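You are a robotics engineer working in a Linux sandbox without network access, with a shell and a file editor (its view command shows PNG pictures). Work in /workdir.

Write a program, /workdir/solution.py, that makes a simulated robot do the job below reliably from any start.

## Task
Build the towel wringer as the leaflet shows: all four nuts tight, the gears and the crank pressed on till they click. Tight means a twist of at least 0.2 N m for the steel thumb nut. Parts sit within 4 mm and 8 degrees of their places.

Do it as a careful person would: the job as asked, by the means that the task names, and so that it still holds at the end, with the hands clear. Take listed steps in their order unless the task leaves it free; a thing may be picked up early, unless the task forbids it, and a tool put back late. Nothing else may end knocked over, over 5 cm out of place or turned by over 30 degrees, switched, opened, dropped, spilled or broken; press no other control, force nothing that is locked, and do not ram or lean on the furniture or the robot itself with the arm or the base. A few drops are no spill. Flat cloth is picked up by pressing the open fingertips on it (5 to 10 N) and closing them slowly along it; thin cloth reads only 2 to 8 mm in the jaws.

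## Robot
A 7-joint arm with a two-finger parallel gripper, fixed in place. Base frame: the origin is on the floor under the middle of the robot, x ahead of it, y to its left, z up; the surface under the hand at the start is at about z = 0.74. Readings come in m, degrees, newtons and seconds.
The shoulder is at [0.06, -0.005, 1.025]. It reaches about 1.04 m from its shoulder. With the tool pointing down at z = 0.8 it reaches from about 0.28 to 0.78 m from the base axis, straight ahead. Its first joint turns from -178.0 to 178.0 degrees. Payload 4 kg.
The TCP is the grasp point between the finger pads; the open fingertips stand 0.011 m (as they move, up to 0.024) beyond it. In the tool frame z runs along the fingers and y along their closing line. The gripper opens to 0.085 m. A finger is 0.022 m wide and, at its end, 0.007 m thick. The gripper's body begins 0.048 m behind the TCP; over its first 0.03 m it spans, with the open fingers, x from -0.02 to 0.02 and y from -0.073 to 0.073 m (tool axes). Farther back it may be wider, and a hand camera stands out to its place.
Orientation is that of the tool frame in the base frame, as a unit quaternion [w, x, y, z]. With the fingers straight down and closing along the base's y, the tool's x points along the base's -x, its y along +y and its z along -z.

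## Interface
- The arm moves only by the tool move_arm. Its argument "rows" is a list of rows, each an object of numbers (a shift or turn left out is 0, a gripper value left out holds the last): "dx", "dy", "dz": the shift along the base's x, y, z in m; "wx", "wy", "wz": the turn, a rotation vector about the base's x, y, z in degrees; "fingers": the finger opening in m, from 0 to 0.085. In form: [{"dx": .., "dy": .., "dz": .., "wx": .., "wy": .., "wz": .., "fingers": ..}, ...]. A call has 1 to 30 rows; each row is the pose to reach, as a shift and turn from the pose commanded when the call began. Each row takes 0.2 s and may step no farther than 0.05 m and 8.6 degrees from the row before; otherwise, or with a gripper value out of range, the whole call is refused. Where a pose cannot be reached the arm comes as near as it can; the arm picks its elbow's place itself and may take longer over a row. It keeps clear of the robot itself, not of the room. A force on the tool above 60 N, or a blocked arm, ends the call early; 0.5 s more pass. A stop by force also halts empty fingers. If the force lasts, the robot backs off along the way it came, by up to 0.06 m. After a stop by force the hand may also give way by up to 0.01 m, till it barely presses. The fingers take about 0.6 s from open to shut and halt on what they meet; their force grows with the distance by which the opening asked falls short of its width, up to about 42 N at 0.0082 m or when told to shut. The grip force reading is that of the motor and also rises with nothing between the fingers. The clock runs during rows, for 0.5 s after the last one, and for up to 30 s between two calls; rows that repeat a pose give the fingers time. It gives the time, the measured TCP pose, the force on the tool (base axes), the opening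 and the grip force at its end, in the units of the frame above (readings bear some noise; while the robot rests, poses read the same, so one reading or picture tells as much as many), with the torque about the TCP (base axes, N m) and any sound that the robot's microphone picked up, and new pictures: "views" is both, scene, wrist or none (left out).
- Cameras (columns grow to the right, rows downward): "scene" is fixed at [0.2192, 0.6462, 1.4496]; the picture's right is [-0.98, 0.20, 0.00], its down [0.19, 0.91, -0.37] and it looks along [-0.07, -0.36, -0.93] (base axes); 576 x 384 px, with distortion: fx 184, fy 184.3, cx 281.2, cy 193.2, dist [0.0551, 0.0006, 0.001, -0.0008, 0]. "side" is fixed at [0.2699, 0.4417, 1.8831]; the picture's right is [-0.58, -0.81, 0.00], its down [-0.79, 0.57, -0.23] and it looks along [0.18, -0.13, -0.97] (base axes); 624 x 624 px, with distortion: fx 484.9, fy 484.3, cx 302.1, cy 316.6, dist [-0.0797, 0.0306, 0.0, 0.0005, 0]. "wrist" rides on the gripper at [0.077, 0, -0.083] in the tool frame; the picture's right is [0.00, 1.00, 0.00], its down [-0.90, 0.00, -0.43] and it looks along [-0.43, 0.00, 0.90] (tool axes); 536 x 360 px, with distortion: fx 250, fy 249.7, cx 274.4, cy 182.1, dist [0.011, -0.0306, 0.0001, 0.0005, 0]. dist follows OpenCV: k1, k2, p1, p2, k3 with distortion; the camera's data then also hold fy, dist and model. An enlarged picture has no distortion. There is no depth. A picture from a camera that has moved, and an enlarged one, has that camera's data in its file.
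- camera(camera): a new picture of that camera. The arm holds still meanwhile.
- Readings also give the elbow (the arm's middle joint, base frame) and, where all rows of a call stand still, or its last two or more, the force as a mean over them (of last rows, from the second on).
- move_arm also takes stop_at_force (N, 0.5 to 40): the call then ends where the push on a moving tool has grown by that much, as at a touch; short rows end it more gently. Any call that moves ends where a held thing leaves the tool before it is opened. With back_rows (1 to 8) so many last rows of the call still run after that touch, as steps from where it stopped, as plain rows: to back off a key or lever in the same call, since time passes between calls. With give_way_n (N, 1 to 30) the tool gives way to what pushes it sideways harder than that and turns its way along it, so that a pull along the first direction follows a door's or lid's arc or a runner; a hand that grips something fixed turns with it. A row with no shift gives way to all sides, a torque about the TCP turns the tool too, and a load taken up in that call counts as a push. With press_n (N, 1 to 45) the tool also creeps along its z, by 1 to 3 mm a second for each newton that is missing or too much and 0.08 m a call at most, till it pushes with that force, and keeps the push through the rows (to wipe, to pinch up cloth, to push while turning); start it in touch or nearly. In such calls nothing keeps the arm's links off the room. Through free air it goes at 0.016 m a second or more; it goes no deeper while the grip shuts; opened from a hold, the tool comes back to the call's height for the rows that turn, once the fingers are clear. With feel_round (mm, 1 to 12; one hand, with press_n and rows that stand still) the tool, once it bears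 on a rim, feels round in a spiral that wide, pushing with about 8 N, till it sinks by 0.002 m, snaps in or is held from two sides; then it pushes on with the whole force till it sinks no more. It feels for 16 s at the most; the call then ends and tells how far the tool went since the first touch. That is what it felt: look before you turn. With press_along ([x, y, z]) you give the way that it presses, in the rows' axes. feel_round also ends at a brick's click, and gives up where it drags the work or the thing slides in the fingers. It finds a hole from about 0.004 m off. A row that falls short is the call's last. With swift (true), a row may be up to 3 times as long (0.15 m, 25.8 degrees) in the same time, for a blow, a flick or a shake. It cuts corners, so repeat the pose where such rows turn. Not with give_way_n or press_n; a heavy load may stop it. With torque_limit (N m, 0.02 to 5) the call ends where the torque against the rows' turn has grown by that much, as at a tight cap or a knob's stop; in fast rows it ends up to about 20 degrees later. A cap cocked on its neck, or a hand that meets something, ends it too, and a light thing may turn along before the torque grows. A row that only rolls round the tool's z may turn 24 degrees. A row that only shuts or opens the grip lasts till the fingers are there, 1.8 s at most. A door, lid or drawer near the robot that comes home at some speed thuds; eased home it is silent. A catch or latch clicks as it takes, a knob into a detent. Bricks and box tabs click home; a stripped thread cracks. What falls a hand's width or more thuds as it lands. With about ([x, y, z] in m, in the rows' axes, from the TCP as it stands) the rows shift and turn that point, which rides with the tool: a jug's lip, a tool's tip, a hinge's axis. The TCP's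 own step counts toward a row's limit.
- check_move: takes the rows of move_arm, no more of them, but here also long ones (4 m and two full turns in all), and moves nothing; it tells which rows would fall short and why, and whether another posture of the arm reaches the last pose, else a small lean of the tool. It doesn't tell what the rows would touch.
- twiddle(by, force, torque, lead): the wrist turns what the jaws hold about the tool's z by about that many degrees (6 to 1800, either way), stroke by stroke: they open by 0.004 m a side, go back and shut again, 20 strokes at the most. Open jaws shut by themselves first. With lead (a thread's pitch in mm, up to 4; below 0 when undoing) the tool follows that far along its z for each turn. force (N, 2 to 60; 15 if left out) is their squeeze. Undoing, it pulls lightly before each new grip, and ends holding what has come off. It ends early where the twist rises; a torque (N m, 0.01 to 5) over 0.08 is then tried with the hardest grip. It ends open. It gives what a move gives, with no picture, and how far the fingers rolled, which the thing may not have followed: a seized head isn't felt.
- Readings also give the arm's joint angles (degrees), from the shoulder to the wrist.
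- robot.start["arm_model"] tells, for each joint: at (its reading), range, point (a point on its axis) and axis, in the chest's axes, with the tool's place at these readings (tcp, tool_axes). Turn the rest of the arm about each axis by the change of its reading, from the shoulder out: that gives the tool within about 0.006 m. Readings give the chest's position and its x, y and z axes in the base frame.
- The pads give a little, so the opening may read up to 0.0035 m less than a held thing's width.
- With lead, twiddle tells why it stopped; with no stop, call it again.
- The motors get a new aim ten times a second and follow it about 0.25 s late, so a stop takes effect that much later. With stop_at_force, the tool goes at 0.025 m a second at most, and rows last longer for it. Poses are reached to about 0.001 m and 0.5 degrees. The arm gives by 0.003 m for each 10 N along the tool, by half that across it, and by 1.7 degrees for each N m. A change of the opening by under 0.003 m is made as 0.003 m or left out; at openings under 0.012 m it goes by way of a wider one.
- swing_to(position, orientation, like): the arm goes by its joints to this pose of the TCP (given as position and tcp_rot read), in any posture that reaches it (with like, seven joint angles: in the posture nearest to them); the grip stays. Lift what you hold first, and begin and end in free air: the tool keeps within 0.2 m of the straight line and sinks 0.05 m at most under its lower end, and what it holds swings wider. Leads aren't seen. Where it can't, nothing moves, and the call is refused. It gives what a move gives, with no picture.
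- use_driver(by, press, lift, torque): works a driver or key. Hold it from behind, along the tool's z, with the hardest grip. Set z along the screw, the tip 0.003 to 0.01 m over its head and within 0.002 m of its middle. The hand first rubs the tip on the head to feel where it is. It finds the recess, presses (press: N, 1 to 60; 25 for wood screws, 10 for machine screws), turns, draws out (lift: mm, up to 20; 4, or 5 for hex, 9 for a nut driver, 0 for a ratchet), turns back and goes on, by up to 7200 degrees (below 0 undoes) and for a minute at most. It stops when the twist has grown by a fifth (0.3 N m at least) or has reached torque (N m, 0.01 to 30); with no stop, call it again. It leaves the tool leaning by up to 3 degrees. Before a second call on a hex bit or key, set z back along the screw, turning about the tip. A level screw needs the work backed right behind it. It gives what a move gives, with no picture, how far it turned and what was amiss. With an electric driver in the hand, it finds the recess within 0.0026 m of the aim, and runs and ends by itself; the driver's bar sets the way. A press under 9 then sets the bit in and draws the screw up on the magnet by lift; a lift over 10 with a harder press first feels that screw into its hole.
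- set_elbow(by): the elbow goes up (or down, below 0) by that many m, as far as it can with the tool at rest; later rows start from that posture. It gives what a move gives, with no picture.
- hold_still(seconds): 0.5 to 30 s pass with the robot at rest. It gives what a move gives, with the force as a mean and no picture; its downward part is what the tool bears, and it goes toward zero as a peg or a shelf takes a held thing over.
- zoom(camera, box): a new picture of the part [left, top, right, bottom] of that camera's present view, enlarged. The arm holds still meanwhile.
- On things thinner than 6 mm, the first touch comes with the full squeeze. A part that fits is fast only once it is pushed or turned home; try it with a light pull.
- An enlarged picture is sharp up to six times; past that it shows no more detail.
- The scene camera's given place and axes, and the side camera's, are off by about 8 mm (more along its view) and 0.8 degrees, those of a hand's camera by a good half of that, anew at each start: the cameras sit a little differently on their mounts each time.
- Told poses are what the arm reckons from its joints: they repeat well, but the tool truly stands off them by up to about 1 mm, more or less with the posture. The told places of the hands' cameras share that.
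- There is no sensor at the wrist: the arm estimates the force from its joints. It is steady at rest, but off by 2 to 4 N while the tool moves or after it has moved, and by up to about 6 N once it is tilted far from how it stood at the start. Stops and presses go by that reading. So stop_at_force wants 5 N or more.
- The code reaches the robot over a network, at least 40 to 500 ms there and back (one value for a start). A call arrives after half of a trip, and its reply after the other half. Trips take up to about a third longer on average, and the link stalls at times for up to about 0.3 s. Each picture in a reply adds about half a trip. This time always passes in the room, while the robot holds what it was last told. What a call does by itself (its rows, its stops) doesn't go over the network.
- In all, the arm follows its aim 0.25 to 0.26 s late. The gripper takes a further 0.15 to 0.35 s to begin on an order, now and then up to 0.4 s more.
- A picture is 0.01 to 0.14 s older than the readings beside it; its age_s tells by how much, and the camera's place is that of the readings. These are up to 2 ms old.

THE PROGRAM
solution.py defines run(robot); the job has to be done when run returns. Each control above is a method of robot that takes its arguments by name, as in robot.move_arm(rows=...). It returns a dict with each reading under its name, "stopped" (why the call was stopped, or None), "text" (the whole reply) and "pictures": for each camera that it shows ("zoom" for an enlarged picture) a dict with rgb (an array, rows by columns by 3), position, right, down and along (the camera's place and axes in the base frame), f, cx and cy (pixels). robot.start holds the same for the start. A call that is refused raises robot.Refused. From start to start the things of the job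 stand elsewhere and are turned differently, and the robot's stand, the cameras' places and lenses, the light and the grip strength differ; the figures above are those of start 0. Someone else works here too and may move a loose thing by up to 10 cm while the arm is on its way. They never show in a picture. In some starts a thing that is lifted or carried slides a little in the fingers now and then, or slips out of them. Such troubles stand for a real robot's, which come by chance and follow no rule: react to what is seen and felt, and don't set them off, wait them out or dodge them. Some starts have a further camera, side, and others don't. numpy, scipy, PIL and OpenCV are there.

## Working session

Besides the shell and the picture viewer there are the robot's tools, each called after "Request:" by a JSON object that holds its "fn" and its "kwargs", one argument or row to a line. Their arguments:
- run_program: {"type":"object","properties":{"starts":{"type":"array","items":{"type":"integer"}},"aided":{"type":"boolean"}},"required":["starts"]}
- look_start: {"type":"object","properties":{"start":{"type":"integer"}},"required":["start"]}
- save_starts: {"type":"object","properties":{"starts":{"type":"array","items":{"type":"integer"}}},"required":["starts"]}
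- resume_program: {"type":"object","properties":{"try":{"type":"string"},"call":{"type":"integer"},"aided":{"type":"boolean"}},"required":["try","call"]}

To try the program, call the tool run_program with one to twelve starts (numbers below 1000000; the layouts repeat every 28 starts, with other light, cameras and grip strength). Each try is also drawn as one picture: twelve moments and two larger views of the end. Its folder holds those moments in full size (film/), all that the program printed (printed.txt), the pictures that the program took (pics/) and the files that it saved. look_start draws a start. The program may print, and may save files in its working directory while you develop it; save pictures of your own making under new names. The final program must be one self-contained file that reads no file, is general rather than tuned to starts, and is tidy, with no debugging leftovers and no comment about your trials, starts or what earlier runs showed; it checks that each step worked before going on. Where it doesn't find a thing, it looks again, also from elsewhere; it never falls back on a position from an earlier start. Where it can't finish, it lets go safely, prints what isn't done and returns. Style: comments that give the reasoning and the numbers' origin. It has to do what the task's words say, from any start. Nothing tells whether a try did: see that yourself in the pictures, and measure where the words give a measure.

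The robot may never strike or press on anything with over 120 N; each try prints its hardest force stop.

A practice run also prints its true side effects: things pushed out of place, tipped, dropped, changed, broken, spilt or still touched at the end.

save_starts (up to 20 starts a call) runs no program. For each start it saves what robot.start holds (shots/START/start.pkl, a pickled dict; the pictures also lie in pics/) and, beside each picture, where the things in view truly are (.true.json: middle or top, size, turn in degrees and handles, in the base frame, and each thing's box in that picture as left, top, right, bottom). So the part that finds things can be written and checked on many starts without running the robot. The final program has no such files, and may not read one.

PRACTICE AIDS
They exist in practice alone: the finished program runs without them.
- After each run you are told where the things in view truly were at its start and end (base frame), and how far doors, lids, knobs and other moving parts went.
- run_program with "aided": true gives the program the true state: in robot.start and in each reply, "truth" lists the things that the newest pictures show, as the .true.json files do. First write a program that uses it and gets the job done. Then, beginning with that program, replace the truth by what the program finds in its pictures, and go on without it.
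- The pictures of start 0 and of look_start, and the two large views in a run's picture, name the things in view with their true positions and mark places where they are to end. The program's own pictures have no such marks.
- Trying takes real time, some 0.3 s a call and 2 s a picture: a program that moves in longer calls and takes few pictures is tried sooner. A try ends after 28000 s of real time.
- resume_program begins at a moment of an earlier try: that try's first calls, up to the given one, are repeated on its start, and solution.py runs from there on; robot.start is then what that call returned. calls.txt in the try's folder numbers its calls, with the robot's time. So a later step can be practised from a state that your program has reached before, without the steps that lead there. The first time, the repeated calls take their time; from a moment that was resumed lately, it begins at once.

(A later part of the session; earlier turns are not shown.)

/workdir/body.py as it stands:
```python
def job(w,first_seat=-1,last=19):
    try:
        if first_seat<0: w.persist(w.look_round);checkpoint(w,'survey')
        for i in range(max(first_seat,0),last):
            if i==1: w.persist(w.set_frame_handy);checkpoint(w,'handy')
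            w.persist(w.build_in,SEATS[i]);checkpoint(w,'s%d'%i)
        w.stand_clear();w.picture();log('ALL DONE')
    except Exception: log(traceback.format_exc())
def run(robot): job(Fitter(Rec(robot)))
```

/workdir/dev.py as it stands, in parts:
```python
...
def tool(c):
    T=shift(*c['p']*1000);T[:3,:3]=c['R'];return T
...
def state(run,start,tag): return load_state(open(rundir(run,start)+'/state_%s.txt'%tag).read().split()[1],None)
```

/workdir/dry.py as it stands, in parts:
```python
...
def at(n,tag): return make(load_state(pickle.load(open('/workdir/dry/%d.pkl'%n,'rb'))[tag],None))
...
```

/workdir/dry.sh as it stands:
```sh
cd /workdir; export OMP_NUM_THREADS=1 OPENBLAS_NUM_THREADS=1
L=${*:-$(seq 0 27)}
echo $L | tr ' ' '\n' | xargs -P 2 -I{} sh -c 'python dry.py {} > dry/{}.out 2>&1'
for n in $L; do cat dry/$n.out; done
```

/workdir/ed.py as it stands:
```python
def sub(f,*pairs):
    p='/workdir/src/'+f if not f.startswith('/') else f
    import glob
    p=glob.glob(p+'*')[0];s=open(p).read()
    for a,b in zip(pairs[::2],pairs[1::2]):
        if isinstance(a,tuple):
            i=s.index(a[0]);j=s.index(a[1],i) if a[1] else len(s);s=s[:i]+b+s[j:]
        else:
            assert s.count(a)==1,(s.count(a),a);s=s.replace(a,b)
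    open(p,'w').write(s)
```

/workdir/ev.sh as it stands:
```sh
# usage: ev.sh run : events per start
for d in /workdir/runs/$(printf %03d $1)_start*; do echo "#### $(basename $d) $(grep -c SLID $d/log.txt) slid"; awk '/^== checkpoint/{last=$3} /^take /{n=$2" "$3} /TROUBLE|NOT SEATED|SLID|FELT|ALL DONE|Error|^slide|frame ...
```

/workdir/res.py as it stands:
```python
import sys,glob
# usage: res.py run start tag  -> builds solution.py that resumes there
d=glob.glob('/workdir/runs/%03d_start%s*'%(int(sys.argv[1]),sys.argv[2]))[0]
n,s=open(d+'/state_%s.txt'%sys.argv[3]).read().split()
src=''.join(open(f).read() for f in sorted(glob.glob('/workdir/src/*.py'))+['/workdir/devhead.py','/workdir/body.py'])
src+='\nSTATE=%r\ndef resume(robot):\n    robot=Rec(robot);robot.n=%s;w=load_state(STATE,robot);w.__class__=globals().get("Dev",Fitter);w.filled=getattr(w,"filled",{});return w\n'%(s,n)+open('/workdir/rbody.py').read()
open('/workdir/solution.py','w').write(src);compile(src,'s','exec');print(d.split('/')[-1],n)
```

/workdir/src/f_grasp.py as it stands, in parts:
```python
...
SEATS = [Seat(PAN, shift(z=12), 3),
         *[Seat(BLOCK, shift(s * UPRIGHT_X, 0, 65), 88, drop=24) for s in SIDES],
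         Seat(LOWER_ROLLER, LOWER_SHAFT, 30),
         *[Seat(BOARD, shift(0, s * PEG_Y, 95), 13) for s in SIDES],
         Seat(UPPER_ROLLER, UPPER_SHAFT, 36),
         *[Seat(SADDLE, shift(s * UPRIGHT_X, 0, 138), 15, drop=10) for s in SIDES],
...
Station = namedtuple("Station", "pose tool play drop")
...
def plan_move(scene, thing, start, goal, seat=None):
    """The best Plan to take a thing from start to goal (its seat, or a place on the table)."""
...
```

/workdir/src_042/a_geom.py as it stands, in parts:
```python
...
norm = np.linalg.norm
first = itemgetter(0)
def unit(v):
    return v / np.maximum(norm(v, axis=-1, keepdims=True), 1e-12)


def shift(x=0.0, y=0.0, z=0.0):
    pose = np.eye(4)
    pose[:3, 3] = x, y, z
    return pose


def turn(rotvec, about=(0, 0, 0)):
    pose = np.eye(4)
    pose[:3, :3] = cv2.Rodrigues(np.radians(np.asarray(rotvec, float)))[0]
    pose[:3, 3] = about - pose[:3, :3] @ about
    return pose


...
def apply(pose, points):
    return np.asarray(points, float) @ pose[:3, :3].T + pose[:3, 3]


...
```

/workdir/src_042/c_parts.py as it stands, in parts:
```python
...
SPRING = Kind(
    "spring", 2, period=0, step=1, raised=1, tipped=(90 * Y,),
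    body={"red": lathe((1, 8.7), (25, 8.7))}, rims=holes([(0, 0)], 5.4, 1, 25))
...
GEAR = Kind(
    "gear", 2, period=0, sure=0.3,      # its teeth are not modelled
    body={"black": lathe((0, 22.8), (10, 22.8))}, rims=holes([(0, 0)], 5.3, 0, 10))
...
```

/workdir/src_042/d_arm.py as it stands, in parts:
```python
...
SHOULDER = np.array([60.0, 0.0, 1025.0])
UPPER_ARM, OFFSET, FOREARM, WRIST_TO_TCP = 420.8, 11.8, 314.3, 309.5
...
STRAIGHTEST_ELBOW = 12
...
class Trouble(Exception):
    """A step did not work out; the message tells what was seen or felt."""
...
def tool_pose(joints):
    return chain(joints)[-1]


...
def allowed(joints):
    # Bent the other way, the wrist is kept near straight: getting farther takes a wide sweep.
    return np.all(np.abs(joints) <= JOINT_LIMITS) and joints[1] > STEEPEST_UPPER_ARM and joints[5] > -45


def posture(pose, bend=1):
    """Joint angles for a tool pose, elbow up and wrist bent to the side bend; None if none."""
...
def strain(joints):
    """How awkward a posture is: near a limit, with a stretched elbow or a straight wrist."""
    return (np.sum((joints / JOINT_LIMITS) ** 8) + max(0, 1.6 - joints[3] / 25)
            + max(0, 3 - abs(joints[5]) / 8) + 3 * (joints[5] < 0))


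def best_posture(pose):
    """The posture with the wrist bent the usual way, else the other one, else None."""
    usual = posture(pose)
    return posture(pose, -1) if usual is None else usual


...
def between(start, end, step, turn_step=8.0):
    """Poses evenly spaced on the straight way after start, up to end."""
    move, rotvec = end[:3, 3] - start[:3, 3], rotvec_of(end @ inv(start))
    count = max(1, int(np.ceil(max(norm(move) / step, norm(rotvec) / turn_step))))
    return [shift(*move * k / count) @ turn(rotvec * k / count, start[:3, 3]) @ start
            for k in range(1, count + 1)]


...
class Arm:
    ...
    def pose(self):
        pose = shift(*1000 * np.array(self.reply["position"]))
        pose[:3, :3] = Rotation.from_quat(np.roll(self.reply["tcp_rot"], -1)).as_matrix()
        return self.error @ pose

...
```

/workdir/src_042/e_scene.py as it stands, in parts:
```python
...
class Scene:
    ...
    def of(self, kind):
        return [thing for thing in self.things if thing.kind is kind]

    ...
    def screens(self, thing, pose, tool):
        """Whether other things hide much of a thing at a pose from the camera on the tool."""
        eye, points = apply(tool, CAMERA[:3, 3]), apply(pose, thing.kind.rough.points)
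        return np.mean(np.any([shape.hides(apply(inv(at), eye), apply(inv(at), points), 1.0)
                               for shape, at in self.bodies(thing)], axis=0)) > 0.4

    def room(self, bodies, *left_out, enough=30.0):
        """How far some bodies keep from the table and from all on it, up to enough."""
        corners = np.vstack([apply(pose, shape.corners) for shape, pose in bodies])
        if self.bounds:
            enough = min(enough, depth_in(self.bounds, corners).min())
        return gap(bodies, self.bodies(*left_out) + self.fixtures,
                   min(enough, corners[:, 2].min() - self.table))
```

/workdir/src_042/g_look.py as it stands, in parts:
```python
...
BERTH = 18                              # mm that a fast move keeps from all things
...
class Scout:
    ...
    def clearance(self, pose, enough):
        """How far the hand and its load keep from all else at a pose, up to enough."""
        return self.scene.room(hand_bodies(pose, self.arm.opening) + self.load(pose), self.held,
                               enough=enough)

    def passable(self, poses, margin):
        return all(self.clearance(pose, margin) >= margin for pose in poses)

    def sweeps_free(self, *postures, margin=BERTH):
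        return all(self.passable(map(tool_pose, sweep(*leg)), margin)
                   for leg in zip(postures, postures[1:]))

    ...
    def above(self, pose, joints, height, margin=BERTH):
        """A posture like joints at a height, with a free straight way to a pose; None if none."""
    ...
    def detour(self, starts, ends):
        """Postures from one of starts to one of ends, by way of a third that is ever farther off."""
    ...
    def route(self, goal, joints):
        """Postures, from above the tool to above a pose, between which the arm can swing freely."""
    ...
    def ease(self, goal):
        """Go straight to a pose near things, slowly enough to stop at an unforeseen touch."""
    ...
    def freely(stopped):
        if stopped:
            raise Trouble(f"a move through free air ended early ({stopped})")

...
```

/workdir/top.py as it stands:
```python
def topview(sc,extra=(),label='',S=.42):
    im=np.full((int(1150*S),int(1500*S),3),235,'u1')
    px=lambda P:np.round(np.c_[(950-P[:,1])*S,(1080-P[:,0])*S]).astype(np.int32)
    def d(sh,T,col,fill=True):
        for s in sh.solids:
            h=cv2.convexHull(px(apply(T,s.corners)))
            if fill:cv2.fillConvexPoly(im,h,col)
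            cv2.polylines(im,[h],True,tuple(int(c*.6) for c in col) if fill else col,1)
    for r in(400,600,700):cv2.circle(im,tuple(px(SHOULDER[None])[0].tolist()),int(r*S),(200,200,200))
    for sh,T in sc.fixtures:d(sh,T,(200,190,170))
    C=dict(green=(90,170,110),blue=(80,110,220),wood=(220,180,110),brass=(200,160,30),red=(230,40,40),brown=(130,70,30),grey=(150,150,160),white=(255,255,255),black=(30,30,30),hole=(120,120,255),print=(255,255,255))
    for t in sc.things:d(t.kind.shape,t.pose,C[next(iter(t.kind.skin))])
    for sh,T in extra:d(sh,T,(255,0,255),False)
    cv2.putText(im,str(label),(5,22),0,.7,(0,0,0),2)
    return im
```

```bash
cd /workdir && cat > t.py <<'EOF'
from ed import sub
sub('e_',
 ("def raised(", "class Scene:"),
 '''def raised(pose, height, bend, aside):
    """Postures for a pose taken to a height: straight up first, then by up to aside mm off that."""
    out = unit((apply(pose, -WRIST_TO_TCP * Z) - SHOULDER) * (1, 1, 0))
    ways = [0 * out, -10 * out] + [far * apply(turn(angle * Z), out) for far in (25, 50, 90, 150)
                                   for angle in (180, 0, 135, -135, 90, -90) if far <= aside]
    for way in ways if height > pose[2, 3] else ways[:1]:
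        joints = posture(shift(*way[:2], max(0, height - pose[2, 3])) @ pose, bend)
        if joints is not None:
            yield joints


''')
sub('g_',
 ("    def above(", "    def detour("),
 '''    def above(self, pose, joints, height, aside=25, margin=BERTH):
        """A posture like joints at a height, with a free straight way to a pose; None if none."""
        for option in raised(pose, height, np.sign(joints[5]) or 1, aside):
            way = between(pose, tool_pose(option), 12)
            # No stretch may be much tighter than the pose itself; a slanting way needs more room.
            tightest = self.clearance(pose, 2 + norm((way[-1] - pose)[:2, 3]) / 10) - 1
            # The wrist's two rolls may trade against each other, but neither can go round.
            if (np.abs(option - joints).max() < 120 and self.passable(way[-1:], margin)
                    and self.passable(way, tightest)):
                return option
        return None

''',
 ("        ups, overs = [], []\n        for height", "        if overs and not ups:"),
 '''        for aside in (25, 150):
            ups, overs = [], []
            for height in self.scene.table + np.arange(70, 440, 30):
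                for options, end in ((ups, (arm.aim, arm.joints)), (overs, (goal, joints))):
                    option = self.above(*end, height, aside)
                    options += [] if option is None else [option]
                if ups and overs and self.sweeps_free(ups[-1], overs[-1]):
                    return ups[-1], overs[-1]
''',
 '''can swing freely."""\n''','''can swing freely."""\n        arm = self.arm\n''',
 '''                if self.clearance(self.arm.aim, 70) < 70:
                    self.ease(shift(z=30) @ self.arm.aim)
            ups = [self.arm.joints]''','''                if self.clearance(arm.aim, 70) < 70:
                    self.ease(shift(z=30) @ arm.aim)
            ups = [arm.joints]''')
sub('h_','arm.aim[2, 3] + 30, 1)','arm.aim[2, 3] + 30, 50, 1)')
EOF
python t.py; sed -n 80,200p dry.py; cat dev.py
```

```text
def at(n,tag): return make(load_state(pickle.load(open('/workdir/dry/%d.pkl'%n,'rb'))[tag],None))
exec(open('/workdir/body.py').read());exec(open('/workdir/top.py').read())
if sys.argv[0].endswith('dry.py'):
    os.makedirs('/workdir/dry',exist_ok=True)
    for n in map(int,sys.argv[1:]):
        OUT.clear();w=surveyed(n);job(w,0)
        open('/workdir/dry/%d.txt'%n,'w').write('\n'.join(OUT));pickle.dump(w.states,open('/workdir/dry/%d.pkl'%n,'wb'))
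        last='';print('#### start',n,'calls',w.robot.n,'pics',w.robot.pics,'cpu %.0f'%(time.time()-w.t0),'stopovers',sum(l.startswith('stopover') for l in OUT),'vias',sum(l.startswith('route 2') for l in OUT),'ALL DONE' in OUT[-1]);seen=set()
        for l in OUT:
            if l.startswith('=='):last=l.split()[1]
            if l.startswith(('!!','TROUBLE','NOT','slide')) and (last,l[:14]) not in seen: print('  after',last,l[:170]);seen.add((last,l[:14]))
            if l.startswith('Traceback') and 'Trouble:' not in l: print(l[-700:])
        sys.stdout.flush()
from pk import *
import time
for f in sorted(glob.glob('/workdir/src/*.py')): exec(compile(open(f).read(),f,'exec'))
np.set_printoptions(precision=2,suppress=True,linewidth=200)
def tool(c):
    T=shift(*c['p']*1000);T[:3,:3]=c['R'];return T
def draw(v,items,sc=1,col=(255,0,255),im=None):
    if im is None: im=cv2.resize(gam(v.rgb),None,fx=sc,fy=sc,interpolation=cv2.INTER_CUBIC)
    for sh,T in items:
        P,px,_=v.trace(sh,T)
        for p in px[v.sees(P)]:
            x,y=np.round((p+.5)*sc-.5).astype(int);im[y,x]=col
            if sc>1: im[y,x+1]=col
    return im
exec(open('/workdir/devhead.py').read().replace("open('log.txt','w')","sys.stdout"))
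def state(run,start,tag): return load_state(open(rundir(run,start)+'/state_%s.txt'%tag).read().split()[1],None)
```

```bash
cd /workdir && cp dry_all.txt dry_all_old.txt; (sh dry.sh > dry_all.txt 2>&1 &) ; cat > rbody.py <<'EOF'
def run(robot):
    w=resume(robot);job(w,10,12)
EOF
python res.py 42 87 s9
```

```text
042_start87 496
```

Request:
{"fn": "resume_program", "kwargs": {
  "try": "042_start87",
  "call": 496,
  "aided": true
}}

```text
start 87: the program ran to its end; ended at 1148 s after 57 calls; force stops 0; side effects: none; picture: runs/043_start87/film.png
truly, at the start (base frame, m): wringer frame middle [0.662, -0.239, 0.841], turned 148.0 degrees; drip pan middle [0.444, -0.145, 0.751], turned 63.0 degrees; bearing block middle [0.657, -0.472, 0.753], turned 62.0 degrees; pressure saddle middle [0.478, -0.356, 0.752], turned 35.0 degrees; coil spring middle [0.268, -0.53, 0.753], turned 114.0 degrees; bearing block middle [0.417, -0.392, 0.753], turned 55.0 degrees; pressure saddle middle [0.356, -0.268, 0.752], turned -144.0 degrees; coil spring middle [0.614, -0.435, 0.753], turned 0.0 degrees; lower roller middle [0.698, 0.117, 0.768], turned 135.0 degrees; upper roller middle [0.761, 0.067, 0.768], turned 135.0 degrees; feed board middle [0.89, -0.04, 0.762], turned -111.0 degrees; feed board middle [0.961, -0.066, 0.762], turned -111.0 degrees; bridge middle [0.47, -0.535, 0.762], turned -116.0 degrees; steel thumb nut middle [0.305, -0.468, 0.747], turned 179.0 degrees; steel thumb nut middle [0.455, -0.264, 0.747], turned 103.0 degrees; steel thumb nut middle [0.318, -0.689, 0.747], turned 121.0 degrees
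truly, at the end (base frame, m): wringer frame middle [0.582, -0.145, 0.841], turned 127.0 degrees; drip pan middle [0.583, -0.145, 0.763], turned -53.0 degrees; bearing block middle [0.644, -0.224, 0.818], turned 127.0 degrees; pressure saddle middle [0.522, -0.066, 0.89], turned 127.0 degrees; coil spring middle [0.644, -0.224, 0.905], turned 15.0 degrees; bearing block middle [0.522, -0.065, 0.818], turned 127.0 degrees; pressure saddle middle [0.644, -0.224, 0.89], turned 127.0 degrees; coil spring middle [0.523, -0.065, 0.905], turned 67.0 degrees; lower roller middle [0.574, -0.133, 0.823], turned 37.0 degrees; upper roller middle [0.579, -0.141, 0.866], turned 37.0 degrees; feed board middle [0.53, -0.186, 0.839], turned -52.0 degrees; feed board middle [0.635, -0.106, 0.839], turned 128.0 degrees; bridge middle [0.582, -0.145, 0.924], turned -53.0 degrees; steel thumb nut middle [0.305, -0.468, 0.747], turned 179.0 degrees; steel thumb nut middle [0.455, -0.264, 0.747], turned 103.0 degrees; steel thumb nut middle [0.318, -0.689, 0.747], turned 121.0 degrees
```

```bash
cd /workdir && sh ev.sh 43; grep -E "^(take|hold|stopover|gripped|slid)" runs/043_start87/log.txt | cut -c1-200; sleep 400; cat dry_all.txt; ls -lt dry/*.out | head -30
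```

```text
#### 043_start87 0 slid
  96 >s11 (bridge 1.3) ALL DONE
take spring 2.5 [ 426.18 -486.42  748.78] [ 0.   20.52 18.5 ] [ 0.   -0.97 -0.26] 14.0 0
gripped spring 16.5 [-0.77  0.11 -0.32]
hold [ 0.5 -0.   0.1] [ 0.   0.4 -0.2] 0.67 [-0.4 -0.1  2.2] [ 0.   5.5 -0. ] 0.58
hold [ 0.2 -0.1 -0.7] [-0.2  0.4 -0. ] 0.66 [-0.3 -0.   5.8] [ -0.  -21.8  -0. ] 0.64
hold [ 0.1 -0.1 -0.3] [-0.2 -0.  -0. ] 0.64 [-0.1  0.   6. ] [  0.  -20.6   0. ] 0.63
slid to -0.4 of -1.5
take bridge 1.3 [ 470.02 -533.77  762.09] [28.    0.   19.43] [ 0.  0. -1.] 14.0 0
gripped bridge 32.099999999999994 [-0.59 -0.29  0.17]
hold [ 0.5 -0.  -0. ] [0.  0.4 0. ] 0.82 [ 0.8 -0.1  3.6] [0.  3.7 0.1] 0.70
hold [ 0.3 -0.   0. ] [0.1 0.5 0. ] 0.81 [ 0.2 -0.   0.6] [0.1 1.  0. ] 0.78
hold [0.3 0.  0. ] [0.  0.2 0. ] 0.81 [-0.  -0.1 -0. ] [ -0. -25.   0.] 0.15
slid to -0.6 of -1.5
#### start 0 calls 529 pics 149 cpu 39 stopovers 1 vias 0 True
#### start 1 calls 572 pics 165 cpu 51 stopovers 2 vias 0 True
  after s0 slide [-33.92   1.21   0.  ] [ 0.  0. 15.] []
#### start 2 calls 581 pics 167 cpu 89 stopovers 3 vias 0 True
  after s0 slide [-14.7  -17.24   0.  ] [ 0.  0. 10.] []
#### start 3 calls 579 pics 169 cpu 112 stopovers 2 vias 0 False
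  after s0 slide [-72.62  96.35   0.  ] [  0.   0. -20.] []
  after s15 TROUBLE there is no free way
#### start 4 calls 619 pics 175 cpu 76 stopovers 4 vias 0 True
  after s0 slide [-101.17  -16.89    0.  ] [  0.   0. -10.] ['thumb nut']
#### start 5 calls 412 pics 127 cpu 27 stopovers 0 vias 0 False
  after s0 slide [-21.34  -7.62   0.  ] [ 0.  0. 10.] []
  after s14 !! survey
  after s14 TROUBLE it is nowhere to be seen
#### start 6 calls 622 pics 177 cpu 74 stopovers 2 vias 1 True
  after s0 slide [ -28.52 -164.14    0.  ] [ 0.  0. 50.] ['spring', 'thumb nut', 'thumb nut']
#### start 7 calls 549 pics 159 cpu 50 stopovers 1 vias 0 True
  after s0 slide [-22.08   4.61   0.  ] [0. 0. 5.] []
#### start 8 calls 557 pics 154 cpu 49 stopovers 2 vias 0 True
#### start 9 calls 532 pics 149 cpu 42 stopovers 1 vias 0 True
#### start 10 calls 578 pics 165 cpu 67 stopovers 1 vias 2 True
  after s0 slide [ -8.21 -81.83   0.  ] [ 0.  0. 55.] ['thumb nut']
#### start 11 calls 533 pics 154 cpu 86 stopovers 1 vias 1 False
  after s0 slide [-33.97 -25.13   0.  ] [  0.   0. -15.] ['spring', 'pressure saddle']
  after s16 TROUBLE there is no free way
#### start 12 calls 653 pics 185 cpu 93 stopovers 3 vias 0 True
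  after s0 slide [ 32.26 -91.66   0.  ] [ 0.  0. 40.] ['spring', 'pressure saddle', 'thumb nut', 'thumb nut']
#### start 13 calls 592 pics 167 cpu 53 stopovers 2 vias 2 True
  after s0 slide [  -1.62 -106.81    0.  ] [ 0.  0. 35.] ['thumb nut']
#### start 14 calls 489 pics 142 cpu 63 stopovers 0 vias 1 False
  after s0 slide [ -7.14 -44.58   0.  ] [  0.   0. -20.] []
  after s16 TROUBLE there is no free way
#### start 15 calls 520 pics 144 cpu 44 stopovers 0 vias 0 True
#### start 16 calls 588 pics 167 cpu 59 stopovers 3 vias 0 True
  after s0 slide [-67.59  18.2    0.  ] [ 0.  0. -0.] []
#### start 17 calls 533 pics 149 cpu 38 stopovers 1 vias 0 True
#### start 18 calls 585 pics 167 cpu 89 stopovers 3 vias 2 True
  after s0 slide [-47.96  33.71   0.  ] [  0.   0. -25.] []
#### start 19 calls 553 pics 153 cpu 60 stopovers 2 vias 0 True
#### start 20 calls 561 pics 163 cpu 49 stopovers 2 vias 0 True
  after s0 slide [-14.52 -17.4    0.  ] [ 0.  0. 10.] []
#### start 21 calls 539 pics 149 cpu 41 stopovers 1 vias 0 True
#### start 22 calls 578 pics 159 cpu 56 stopovers 3 vias 0 True
#### start 23 calls 543 pics 153 cpu 54 stopovers 2 vias 0 True
#### start 24 calls 555 pics 159 cpu 45 stopovers 1 vias 1 True
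  after s0 slide [-58.07  29.12   0.  ] [  0.   0. -15.] []
#### start 25 calls 539 pics 151 cpu 38 stopovers 1 vias 0 True
#### start 26 calls 564 pics 157 cpu 54 stopovers 3 vias 0 True
#### start 27 calls 537 pics 149 cpu 37 stopovers 1 vias 0 True
-rw-r--r-- 1 agent agent  64 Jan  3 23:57 dry/26.out
-rw-r--r-- 1 agent agent  64 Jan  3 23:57 dry/27.out
-rw-r--r-- 1 agent agent 124 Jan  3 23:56 dry/24.out
-rw-r--r-- 1 agent agent  64 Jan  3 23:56 dry/25.out
-rw-r--r-- 1 agent agent  64 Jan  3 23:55 dry/22.out
-rw-r--r-- 1 agent agent  64 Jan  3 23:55 dry/23.out
-rw-r--r-- 1 agent agent  64 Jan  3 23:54 dry/21.out
-rw-r--r-- 1 agent agent 121 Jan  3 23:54 dry/20.out
-rw-r--r-- 1 agent agent 124 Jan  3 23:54 dry/18.out
-rw-r--r-- 1 agent agent  64 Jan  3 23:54 dry/19.out
-rw-r--r-- 1 agent agent 121 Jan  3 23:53 dry/16.out
-rw-r--r-- 1 agent agent  64 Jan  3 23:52 dry/17.out
-rw-r--r-- 1 agent agent 166 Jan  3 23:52 dry/14.out
-rw-r--r-- 1 agent agent  64 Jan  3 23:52 dry/15.out
-rw-r--r-- 1 agent agent 174 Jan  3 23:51 dry/12.out
-rw-r--r-- 1 agent agent 135 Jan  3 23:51 dry/13.out
-rw-r--r-- 1 agent agent 193 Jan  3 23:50 dry/11.out
-rw-r--r-- 1 agent agent 132 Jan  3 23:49 dry/10.out
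-rw-r--r-- 1 agent agent  63 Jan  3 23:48 dry/9.out
-rw-r--r-- 1 agent agent  63 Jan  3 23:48 dry/8.out
-rw-r--r-- 1 agent agent 157 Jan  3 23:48 dry/6.out
-rw-r--r-- 1 agent agent 117 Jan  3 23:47 dry/7.out
-rw-r--r-- 1 agent agent 137 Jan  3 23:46 dry/4.out
-rw-r--r-- 1 agent agent 188 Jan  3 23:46 dry/5.out
-rw-r--r-- 1 agent agent 166 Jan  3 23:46 dry/3.out
-rw-r--r-- 1 agent agent 120 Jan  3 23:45 dry/2.out
-rw-r--r-- 1 agent agent 120 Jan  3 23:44 dry/1.out
-rw-r--r-- 1 agent agent  63 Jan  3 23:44 dry/0.out
```

```bash
cd /workdir && cat > t.py <<'EOF'
from ed import sub
sub('g_',
 ("    def above(", "    def detour("),
 '''    def above(self, pose, joints, height, aside, spare, margin=BERTH):
        """A posture like joints at a height, with a free straight way to a pose; None if none.

        The way keeps spare mm from all things, or else about as much as the pose itself does.
        """
        tightest = self.clearance(pose, spare) - 1
        for option in raised(pose, height, np.sign(joints[5]) or 1, aside):
            way = between(pose, tool_pose(option), 6)
            # The wrist's two rolls may trade against each other, but neither can go round.
            if (np.abs(option - joints).max() < 120 and self.passable(way[-1:], margin)
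                    and self.passable(way, tightest)):
                return option
        return None

''',
 "        for aside in (25, 150):","        for aside, spare in ((25, 6), (150, 10), (25, 2), (150, 2)):",
 "self.above(*end, height, aside)","self.above(*end, height, aside, spare)")
sub('h_','arm.aim[2, 3] + 30, 50, 1)','arm.aim[2, 3] + 30, aside=50, spare=2, margin=1)')
EOF
python t.py; grep -A3 "start \(3\|5\|11\|14\|19\) " dry_all_old.txt; sh dry.sh 3 11 14 19; grep route dry/19.txt | head
```

```text
#### start 3 calls 605 pics 173 cpu 303 stopovers 4 vias 0 True
  after s0 slide [-72.62  96.35   0.  ] [  0.   0. -20.] []
#### start 4 calls 603 pics 171 cpu 550 stopovers 3 vias 0 True
  after s0 slide [-101.17  -16.89    0.  ] [  0.   0. -10.] ['thumb nut']
#### start 5 calls 411 pics 127 cpu 357 stopovers 0 vias 0 False
  after s0 slide [-21.34  -7.62   0.  ] [ 0.  0. 10.] []
  after s14 !! survey
  after s14 TROUBLE it is nowhere to be seen
--
#### start 11 calls 596 pics 171 cpu 104 stopovers 2 vias 0 True
  after s0 slide [-33.97 -25.13   0.  ] [  0.   0. -15.] ['spring', 'pressure saddle']
#### start 12 calls 639 pics 181 cpu 156 stopovers 2 vias 0 True
  after s0 slide [ 32.26 -91.66   0.  ] [ 0.  0. 40.] ['spring', 'pressure saddle', 'thumb nut', 'thumb nut']
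--
#### start 14 calls 550 pics 159 cpu 69 stopovers 1 vias 0 True
  after s0 slide [ -7.14 -44.58   0.  ] [  0.   0. -20.] []
#### start 15 calls 520 pics 145 cpu 73 stopovers 0 vias 0 True
#### start 16 calls 585 pics 167 cpu 90 stopovers 3 vias 0 True
--
#### start 19 calls 553 pics 153 cpu 82 stopovers 2 vias 0 True
#### start 20 calls 558 pics 163 cpu 68 stopovers 2 vias 0 True
  after s0 slide [-14.52 -17.4    0.  ] [ 0.  0. 10.] []
#### start 21 calls 535 pics 149 cpu 65 stopovers 1 vias 0 True
#### start 3 calls 579 pics 169 cpu 116 stopovers 2 vias 0 False
  after s0 slide [-72.62  96.35   0.  ] [  0.   0. -20.] []
  after s15 TROUBLE there is no free way
#### start 11 calls 533 pics 154 cpu 88 stopovers 1 vias 1 False
  after s0 slide [-33.97 -25.13   0.  ] [  0.   0. -15.] ['spring', 'pressure saddle']
  after s16 TROUBLE there is no free way
#### start 14 calls 489 pics 142 cpu 67 stopovers 0 vias 1 False
  after s0 slide [ -7.14 -44.58   0.  ] [  0.   0. -20.] []
  after s16 TROUBLE there is no free way
#### start 19 calls 553 pics 153 cpu 55 stopovers 2 vias 0 True
route 1 343.5934835390548
route 1 279.9999999999999
route 1 129.9999999999999
route 1 280.0
route 1 279.9999999999999
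route 1 280.0000000000001
route 1 280.0
route 1 250.0000000000001
route 1 219.9999999999999
route 1 279.9999999999999
```

```bash
cd /workdir && ls -l dry_all_old.txt; for n in 3 11 14; do echo == $n; awk '/^== s15/{f=1} f' dry/$n.txt | grep -E "^(take|==|TROUBLE|stopover|  File|route)" | cut -c1-200 | head -24; done
```

```text
-rw-r--r-- 1 agent agent 2943 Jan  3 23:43 dry_all_old.txt
== 3
== s15 506 cpu 40
take gear 3.3 [ 245.94 -431.96  745.41] [ 0.    1.7  26.28] [ 0.   -0.26 -0.97] 14.0 0
route 1 245.4984916605572
TROUBLE there is no free way
take gear 3.3 [ 245.94 -431.96  745.41] [ 0.    1.7  26.28] [ 0.   -0.26 -0.97] 14.0 0
TROUBLE there is no free way
take gear 3.3 [ 245.94 -431.96  745.41] [ 0.    1.7  26.28] [ 0.   -0.26 -0.97] 14.0 0
TROUBLE there is no free way
take gear 3.3 [ 245.94 -431.96  745.41] [ 0.    1.7  26.28] [ 0.   -0.26 -0.97] 14.0 0
TROUBLE there is no free way
take gear 3.3 [ 245.94 -431.96  745.41] [ 0.    1.7  26.28] [ 0.   -0.26 -0.97] 14.0 0
TROUBLE there is no free way
take gear 3.3 [ 245.94 -431.96  745.41] [ 0.    1.7  26.28] [ 0.   -0.26 -0.97] 14.0 0
TROUBLE there is no free way
  File "<string>", line 6, in job
  File "/workdir/src/i_build.py", line 393, in persist
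  File "/workdir/src/i_build.py", line 375, in build_in
  File "/workdir/src/i_build.py", line 244, in insert
  File "/workdir/src/i_build.py", line 195, in line_up
  File "/workdir/src/g_look.py", line 139, in travel
  File "/workdir/src/g_look.py", line 127, in route
  File "/workdir/src/g_look.py", line 108, in detour
== 11
== s15 509 cpu 52
take gear 3.5 [637.87  35.48 744.51] [ 0.   -1.7  26.28] [ 0.    0.26 -0.97] 14.0 0
route 1 250.00000000000023
route 2 369.99999999999955
== s16 532 cpu 63
take gear 3.8 [ 377.96 -210.92  744.51] [ 0.   -1.7  26.28] [ 0.    0.26 -0.97] 14.0 0
TROUBLE there is no free way
take gear 3.8 [ 377.96 -210.92  744.51] [ 0.   -1.7  26.28] [ 0.    0.26 -0.97] 14.0 0
TROUBLE there is no free way
take gear 3.8 [ 377.96 -210.92  744.51] [ 0.   -1.7  26.28] [ 0.    0.26 -0.97] 14.0 0
TROUBLE there is no free way
take gear 3.8 [ 377.96 -210.92  744.51] [ 0.   -1.7  26.28] [ 0.    0.26 -0.97] 14.0 0
TROUBLE there is no free way
take gear 3.8 [ 377.96 -210.92  744.51] [ 0.   -1.7  26.28] [ 0.    0.26 -0.97] 14.0 0
TROUBLE there is no free way
take gear 3.8 [ 377.96 -210.92  744.51] [ 0.   -1.7  26.28] [ 0.    0.26 -0.97] 14.0 0
TROUBLE there is no free way
  File "<string>", line 6, in job
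  File "/workdir/src/i_build.py", line 393, in persist
  File "/workdir/src/i_build.py", line 375, in build_in
  File "/workdir/src/i_build.py", line 161, in fetch
  File "/workdir/dry.py", line 65, in take
  File "/workdir/src/h_work.py", line 64, in take
  File "/workdir/src/g_look.py", line 139, in travel
== 14
== s15 466 cpu 30
take gear 3.5 [563.78 -77.85 744.98] [ 0.    1.7  26.28] [ 0.   -0.26 -0.97] 14.0 0
route 1 250.0
route 2 430.0
== s16 488 cpu 40
take gear 3.8 [ 420.83 -174.57  744.98] [ 0.   -1.7  26.28] [ 0.    0.26 -0.97] 14.0 0
TROUBLE there is no free way
take gear 3.8 [ 420.83 -174.57  744.98] [ 0.   -1.7  26.28] [ 0.    0.26 -0.97] 14.0 0
TROUBLE there is no free way
take gear 3.8 [ 420.83 -174.57  744.98] [ 0.   -1.7  26.28] [ 0.    0.26 -0.97] 14.0 0
TROUBLE there is no free way
take gear 3.8 [ 420.83 -174.57  744.98] [ 0.   -1.7  26.28] [ 0.    0.26 -0.97] 14.0 0
TROUBLE there is no free way
take gear 3.8 [ 420.83 -174.57  744.98] [ 0.   -1.7  26.28] [ 0.    0.26 -0.97] 14.0 0
TROUBLE there is no free way
take gear 3.8 [ 420.83 -174.57  744.98] [ 0.   -1.7  26.28] [ 0.    0.26 -0.97] 14.0 0
TROUBLE there is no free way
  File "<string>", line 6, in job
  File "/workdir/src/i_build.py", line 393, in persist
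  File "/workdir/src/i_build.py", line 375, in build_in
  File "/workdir/src/i_build.py", line 161, in fetch
  File "/workdir/dry.py", line 65, in take
  File "/workdir/src/h_work.py", line 64, in take
  File "/workdir/src/g_look.py", line 139, in travel
```

```bash
cd /workdir && cat > t.py <<'EOF'
import sys;sys.argv=['x']
exec(open('/workdir/dry.py').read())
for n in (11,14):
    w=at(n,'s16');print(w.arm.joints.round(),w.arm.aim[:3].round(2),w.clearance(w.arm.aim,70))
    sc=w.scene;t=[t for t in sc.of(GEAR) if t.built_in is None][0];p=plan_move(sc,t,t.pose,sc.frame.pose@SEATS[17].pose,SEATS[17])
    goal=p.pick.pose@p.pick.tool@shift(z=-55);j=best_posture(goal);print('goal',j.round(), 'place',best_posture(p.place.pose@p.place.tool).round())
    for h in sc.table+np.arange(70,440,30):
        a=w.above(w.arm.aim,w.arm.joints,h,150,2);b=w.above(goal,j,h,150,2)
        print(round(h),None if a is None else a.round(),None if b is None else b.round())
EOF
python t.py
```

```text
[ 85.  64.   2. 127.  85.  73. 159.] [[  0.2   -0.28   0.94 383.52]
 [ -0.23  -0.95  -0.23 248.81]
 [  0.95  -0.17  -0.25 823.69]] 21.567669589424952
goal [-33.  39.   0.  99.   1.  57.   2.] place [ 76.  56.   0. 130.  92.  75. 163.]
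810 [ 84.  64.   0. 127.  85.  74. 159.] [-33.  39.   0.  99.   1.  57.   2.]
840 [ 84.  61.   0. 128.  85.  74. 161.] [-33.  37.   0.  98.   1.  60.   2.]
870 [ 84.  56.   0. 129.  84.  75. 165.] [-33.  34.   0.  96.   1.  65.   2.]
900 [ 84.  51.   0. 135.  84.  75. 164.] [-33.  32.   0.  94.   1.  69.   2.]
930 [ 84.  45.   0. 140.  84.  75. 164.] [-33.  30.   0.  91.   1.  74.   3.]
960 None [-33.  28.   0.  89.   1.  79.   3.]
990 None [-33.  26.   0.  85.   1.  84.   3.]
1020 None [-33.  25.   0.  82.   1.  89.   3.]
1050 None [-33.  24.   0.  78.   1.  94.   3.]
1080 None [-33.  23.   0.  73.   1.  99.   3.]
1110 None [-33.  23.   0.  68.   1. 104.   3.]
1140 None [-33.  23.   0.  62.   1. 110.   3.]
1170 None [-33.  10.   0.  74.   1. 110.   3.]
[ 84.  63.   2. 126.  83.  72. 160.] [[  0.19  -0.32   0.93 385.21]
 [ -0.24  -0.93  -0.27 238.11]
 [  0.95  -0.17  -0.25 824.15]] 21.56766958942478
goal [-27.  41.   0.  94.  -1.  60.  -3.] place [ 76.  56.   0. 130.  89.  75. 164.]
810 [ 83.  63.   0. 126.  83.  74. 160.] [-27.  41.   0.  94.  -1.  60.  -3.]
840 [ 83.  61.   0. 127.  82.  74. 162.] [-27.  39.   0.  94.  -1.  62.  -3.]
870 [ 83.  56.   0. 128.  81.  75. 165.] [-27.  36.   0.  92.  -1.  67.  -3.]
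900 [ 83.  51.   0. 134.  82.  75. 165.] [-27.  34.   0.  90.  -1.  71.  -3.]
930 [ 83.  45.   0. 139.  81.  75. 165.] [-27.  32.   0.  87.  -1.  76.  -3.]
960 None [-27.  30.   0.  84.  -1.  80.  -3.]
990 None [-27.  28.   0.  81.  -1.  85.  -3.]
1020 None [-27.  27.   0.  78.  -1.  90.  -3.]
1050 None [-27.  26.   0.  73.  -1.  95.  -3.]
1080 None [-27.  26.   0.  69.  -1. 100.  -3.]
1110 None [-27.  26.   0.  63.  -1. 106.  -4.]
1140 None [-27.  26.   0.  57.  -1. 111.  -4.]
1170 None [-27.  13.   0.  71.  -1. 111.  -4.]
```

```bash
cd /workdir && cat > t.py <<'EOF'
from ed import sub
sub('g_',
 ("    def detour(", "    def route("),
 '''    def detour(self, starts, ends):
        """Postures from one of starts to one of ends: free ways grow from both till two meet."""
        dice = np.random.default_rng(0)
        trees = [[[joints] for joints in roots] for roots in (starts, ends)]
        for count in range(900 if starts and ends else 0):
            # Ways with few stops get their chance first.
            ways = [tree[dice.choice([k for k, way in enumerate(tree) if len(way) <= 1 + count / 250])]
                    for tree in trees]
            via = (dice.dirichlet((2, 2)) @ [way[-1] for way in ways]
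                   + min(0.3 + count / 200, 1.2) * dice.normal(size=7) * (10, 15, 0, 20, 30, 25, 40))
            if allowed(via) and via[3] > STRAIGHTEST_ELBOW:
                free = [self.sweeps_free(via, way[-1]) for way in ways]
                if all(free):
                    return [*ways[0], via, *ways[1][::-1]]
                for tree, way in itertools.compress(zip(trees, ways), free):
                    tree.append(way + [via])
        raise Trouble("there is no free way")

''')
EOF
python t.py; sh dry.sh 3 11 14 6 10 13; grep -h "^route [2-9]" dry/{3,11,14,6,10,13}.txt
```

```text
#### start 3 calls 608 pics 173 cpu 60 stopovers 4 vias 3 True
  after s0 slide [-72.62  96.35   0.  ] [  0.   0. -20.] []
#### start 11 calls 598 pics 171 cpu 82 stopovers 2 vias 4 True
  after s0 slide [-33.97 -25.13   0.  ] [  0.   0. -15.] ['spring', 'pressure saddle']
#### start 14 calls 555 pics 159 cpu 61 stopovers 1 vias 4 True
  after s0 slide [ -7.14 -44.58   0.  ] [  0.   0. -20.] []
#### start 6 calls 622 pics 177 cpu 72 stopovers 2 vias 1 True
  after s0 slide [ -28.52 -164.14    0.  ] [ 0.  0. 50.] ['spring', 'thumb nut', 'thumb nut']
#### start 10 calls 580 pics 165 cpu 65 stopovers 1 vias 2 True
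  after s0 slide [ -8.21 -81.83   0.  ] [ 0.  0. 55.] ['thumb nut']
#### start 13 calls 593 pics 167 cpu 53 stopovers 2 vias 2 True
  after s0 slide [  -1.62 -106.81    0.  ] [ 0.  0. 35.] ['thumb nut']
route 2 279.9999999999998
route 2 190.00000000000023
route 2 100.0
route 2 429.9999999999998
route 2 190.0000000000001
route 2 370.0
route 2 160.0
route 2 430.0
route 2 189.9999999999999
route 2 220.0000000000001
route 2 128.1756513856643
route 2 220.0
route 2 129.99999999999977
route 2 219.99999999999977
route 2 219.9999999999999
route 2 160.0000000000001
```

```bash
cd /workdir && cat > t.py <<'EOF'
from ed import sub
sub('f_',
 '''            # Best are fingers that point down and shut level, with the camera not below them.
            slant = 1 + tool[2, 2] + 3 * abs(tool[2, 1]) + 4 * max(0, -0.5 - tool[2, 0])
            found.append((strain(joints) + slant, pose))''',
 '''            found.append((strain(joints) + 1 + tool[2, 2] + 3 * abs(tool[2, 1]), pose))''',
 '''            yield effort + drop / 12, Station(pose, grasp.pose, play, drop)''',
 '''            before = shift(*way - 22 * unit(way)) @ pose        # where it is lined up by eye
            blind = bool(seat) and scene.screens(thing, before, before @ grasp.pose)
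            yield effort + drop / 12 + 2 * blind, Station(pose, grasp.pose, play, drop)''')
EOF
python t.py; cat > t.py <<'EOF'
exec(open('/workdir/dev.py').read())
w=state(42,87,'s9');sc=w.scene
t=[t for t in sc.of(SPRING) if t.built_in is None][0];p=plan_move(sc,t,t.pose,sc.frame.pose@SEATS[10].pose,SEATS[10]);print(p.cost,(p.place.pose@p.place.tool)[:3])
# how often is a place blind?
import collections
for st in (98,99,100,102,103,104,105,106,107,110,111):
    out=[]
    for i in range(1,19):
        w=state(42,st,'handy' if i==1 else 's%d'%(i-1));sc=w.scene;s=SEATS[i]
        ps=[plan_move(sc,t,t.pose,sc.frame.pose@s.pose,s) for t in sc.of(s.kind) if t.built_in is None]
        p=min(filter(None,ps),key=first,default=None)
        if p:
            way=sc.frame.pose[:3,:3]@s.out*(s.entry+8);b=shift(*way)@p.place.pose
            out.append('%.1f%s'%(p.cost,'B'*bool(sc.screens(p.thing,b,b@p.grasp.pose))))
        else: out.append('-')
    print(st,*out)
EOF
python t.py
```

```text
2.461441647412319 [[   0.21    0.61    0.77  627.14]
 [   0.16   -0.79    0.59 -236.37]
 [   0.97    0.     -0.26  910.58]]
98 1.4 2.2 3.1 1.1 1.2 2.5 0.6 0.6 0.3 0.4 1.3 0.1 0.3 0.5 - 2.4 2.7 -
99 1.5 1.8 3.9 1.3 2.2 2.6 0.6 9.9 0.1 0.3 1.3 0.2 0.3 1.2 2.0 2.0 2.5 1.7
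100 1.4 - 3.1 1.3 1.2 2.4 0.5 1.2 0.0 0.1 1.3 0.0 0.1 0.3 1.9 2.3 2.4 -
102 1.6 - 3.0 1.7 5.3 2.5 0.6 1.2 0.1 0.3 1.3 0.1 0.1 0.1 0.2 2.4 2.5 -
103 1.5 1.6 3.1 1.3 2.1 2.6 1.1 13.1 0.2 0.7 1.3 0.1 0.3 0.5 0.8 1.9 3.5 -
104 1.4 1.8 4.3 1.4 2.2 2.7 1.6 12.9 0.1 0.3 1.4 0.1 0.1 0.4 1.6 2.8 2.8 -
105 1.4 1.6 4.4 1.3 1.5 2.7 0.7 2.2 0.1 0.7 1.3 0.0 0.2 0.7 1.9 2.3 2.4 -
106 1.4 1.4 3.0 1.5 8.3 2.4 0.9 1.5 0.0 0.4 1.3 0.1 1.3 - - 2.0 2.0 -
107 1.4 - 3.0 1.1 1.6 2.4 0.6 2.3 0.1 0.1 1.3 0.1 0.2 0.8 1.0 2.6 2.5 -
110 1.5 1.7 3.1 1.1 1.3 3.1 0.6 1.0 0.2 1.1 1.3 0.1 0.1 0.1 - 1.9 2.7 -
111 1.8 2.6 3.1 1.2 1.6 2.5 0.6 0.6 0.7 0.9 1.3 0.2 0.4 0.4 2.2 1.7 2.1 -
```

```bash
cd /workdir && grep -n "log(" src/*.py | grep -v "np.log(" | grep -vE "^[^ ]+ +log\(" ; awk 'length>100 && $1 !~ /^log\(/ {print FILENAME":"FNR": "$0}' src/*.py; grep -n " $" src/*.py; python -m pyflakes --version; python -m pycodestyle --version
```

```text
src/b_view.py:7:# Each material's log(red / green) and log(blue / green), less those of the grey table, and the
src/c_parts.py:93:     body={"brass": [slab(11.35, 11.85, 0, 11.7), *mirrored((-11.35, 11.35), (6.7, 11.85), (11.7, 26)),
src/c_parts.py:166:     """Likely poses, with their scores, of a kind that lies as rest does, on one of props if given."""
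src/d_arm.py:64:     """What takes a told pose to the true one, where the joints stand offsets beyond their readings."""
src/d_arm.py:70:     return np.all(np.abs(joints) <= JOINT_LIMITS) and joints[1] > STEEPEST_UPPER_ARM and joints[5] > -45
src/d_arm.py:101:     """Whether the arm gets from a posture (or None) through near poses without a leap of a joint."""
src/f_grasp.py:63:         deeper = np.add(depths, width / 2 * np.sin(np.radians(abs(roll))))      # for the upper finger
src/f_grasp.py:64:         for grasp in pinches(middle + offset * along, np.cross(rolled, along), rolled, width, deeper,
src/f_grasp.py:78:     BOARD: bar_pinches(4 * Z, X, -Z, 44, (8, 5, 2, -0.5), (0, 20, 35, 90), (0, 5, -5, 10, -10, 15, -15)),
src/f_grasp.py:106:     """By how much the fingers can be open round a thing and on the way off it; None if not at all."""
src/f_grasp.py:108:             or not follows(best_posture(tool), [shift(*share * way) @ tool for share in (0.3, 0.6, 1)])):
src/f_grasp.py:125:                 for other in thing.barred) or scene.screens(thing, pose, tool @ shift(z=-55)) != blind):
src/f_grasp.py:130:             hand = [body for back in (0, 25, 50) for body in hand_bodies(tool @ shift(z=-back), grasp.width)]
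src/f_grasp.py:139:     for (effort, pose), drop in itertools.product(reached, range(0, (seat.drop if seat else 0) + 1, 2)):
src/f_grasp.py:165:         pick = min(itertools.islice(picks_of(scene, thing, grasp, picks), 3), key=first, default=None)
src/f_grasp.py:178:                    for shape, pose in scene.bodies(thing) + scene.fixtures for height in (5, 90)], 0)
src/f_grasp.py:225:         lambda pose: next(filter(np.isfinite, (cost + cost_of(pose, last) for cost, last in lasts[:8])),
src/f_grasp.py:239:     """Whether the nuts, gears and crank can be put on a frame at this pose, give or take spare mm."""
src/f_grasp.py:279:     small = [thing for thing in scene.things if thing.kind.shape.radius < 70 and thing not in riding]
src/f_grasp.py:295:             blocking = [thing for thing in small if gap(bodies, [(thing.kind.shape, thing.pose)]) < 14]
src/g_look.py:106:             ways = [tree[dice.choice([k for k, way in enumerate(tree) if len(way) <= 1 + count / 250])]
src/g_look.py:109:                    + min(0.3 + count / 200, 1.2) * dice.normal(size=7) * (10, 15, 0, 20, 30, 25, 40))
src/g_look.py:205:         eye = around_shoulder(np.clip(bearing, -88, 88), 410 + 0.29 * radius, self.scene.table + 440)
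src/g_look.py:228:         for aside, nearer, roll in ((24, 90, 0), (0, 80, 75), (0, 30, 0), (-24, 90, 0), (0, 80, -75)):
src/g_look.py:232:             postures = [posture(looking(eye, middle, share * roll)) for share in (1, 0.6) for eye in eyes]
src/g_look.py:264:         options, askew, level = [(support - 0.05, thing.pose)], [], turn(heading(thing.pose[:, 0]) * Z)
src/g_look.py:303:         if fallen and support > thing.kind.sure - 0.1 and sum(shown(view) > 0.8 for _, view in chosen) < 2:
src/g_look.py:321:         """(hint, pose, doubt) of where a kind may lie: on the table, then on top of other things."""
src/g_look.py:326:         rests = [shift(z=scene.table + ledge) @ rest for ledge in LEDGES for rest in kind.rests * fallen]
src/g_look.py:340:                 if hint > 0.15 and len(near) < 2 and sum(near) < kind.sure + 0.1 and scene.admits(thing):
src/g_look.py:344:                 if len(scene.of(kind)) + sum(score > kind.sure + 0.1 for score, _ in tried) >= kind.count:
src/g_look.py:353:         """The stands (tool pose, view) of overviews at those (bearing, radius) that can be got at."""
src/h_work.py:104:         roll = 2 if thing.kind is BOARD else 0.3       # gripped aslant, a board may square itself up
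src/h_work.py:109:                             (1.2 * loose, 0.4, 0.01, roll, 0.4, 0.5 * loose), (2, 1.2, 0.8, 0.6), basis)
src/h_work.py:116:                                (0.3, 0.4, 3 if far else 0.01, roll, 4, 0.3), (4, 2.5, 1.5, 0.8), basis)
src/i_build.py:35:         if support > PLAIN - 0.03 or support > 0.44 and norm(apply(pose @ inv(frame.pose), near) - near) < 1:
src/i_build.py:47:             return fit(self.past(views, frame, self.held), FRAME.shape, guess, ON_TABLE, (6, 4, 2, 1.5))
src/i_build.py:56:                 best = max(best, fitted(best[0] @ motion(step * (8, 8, 0, 0, 0, 4))), key=itemgetter(1))
src/i_build.py:86:                         for pose in between(start, end, 2, 0.6)])       # faster, it slips from the grip
src/i_build.py:122:         board.pose = max(likes(BOARD, board.pose), key=lambda like: like[:3, 1] @ (board.centre - SHOULDER))
src/i_build.py:132:             if follows(joints, board.pose @ way) and joints[3] > 20 and self.passable(board.pose @ way[:2], 1):
src/i_build.py:139:                     board.pose = board.pose @ shift(y=5 + apply(inv(board.pose), arm.pose[:3, 3])[1] - hook[1, 3])
src/i_build.py:158:             if kind is BOARD and (not plan or abs(plan.grasp.pose[2, 1]) > 0.1) and self.draw_near(loose):
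src/i_build.py:246:                 beside = np.cross((inv(frame.pose) @ arm.pose @ self.hold - seat.pose)[:3, 3], seat.out)
src/i_build.py:251:             # A part that is not dropped is aimed a little past its place, so that it is felt to bear.
src/i_build.py:294:                                (*np.linspace(0, by, int(abs(by) / 22.1) + 2), by)], opening, **options)
src/i_build.py:309:             if support < 0.75 * NUT.sure or norm((inv(frame.pose @ seat.pose) @ nut.pose)[:2, 3]) > 3:
src/i_build.py:337:             seen = self.past([self.lens], thing)[0].sees(self.lens.trace(thing.kind.rough, thing.pose)[0])
src/i_build.py:349:             if len(views) == 3 or any(angle_between(sight, thing.centre - view.eye) < 25 for view in views):
src/i_build.py:355:             pose, support, (view,) = self.close_up(thing, (), (1, 1, 2, 1, 1, 1), (3, 2, 1.2, 0.8, 0.8))
src/h_work.py:108:        pose, support = fit(views, shape, tool @ self.gripped, 
python3.13: No module named pyflakes
python3.13: No module named pycodestyle
```

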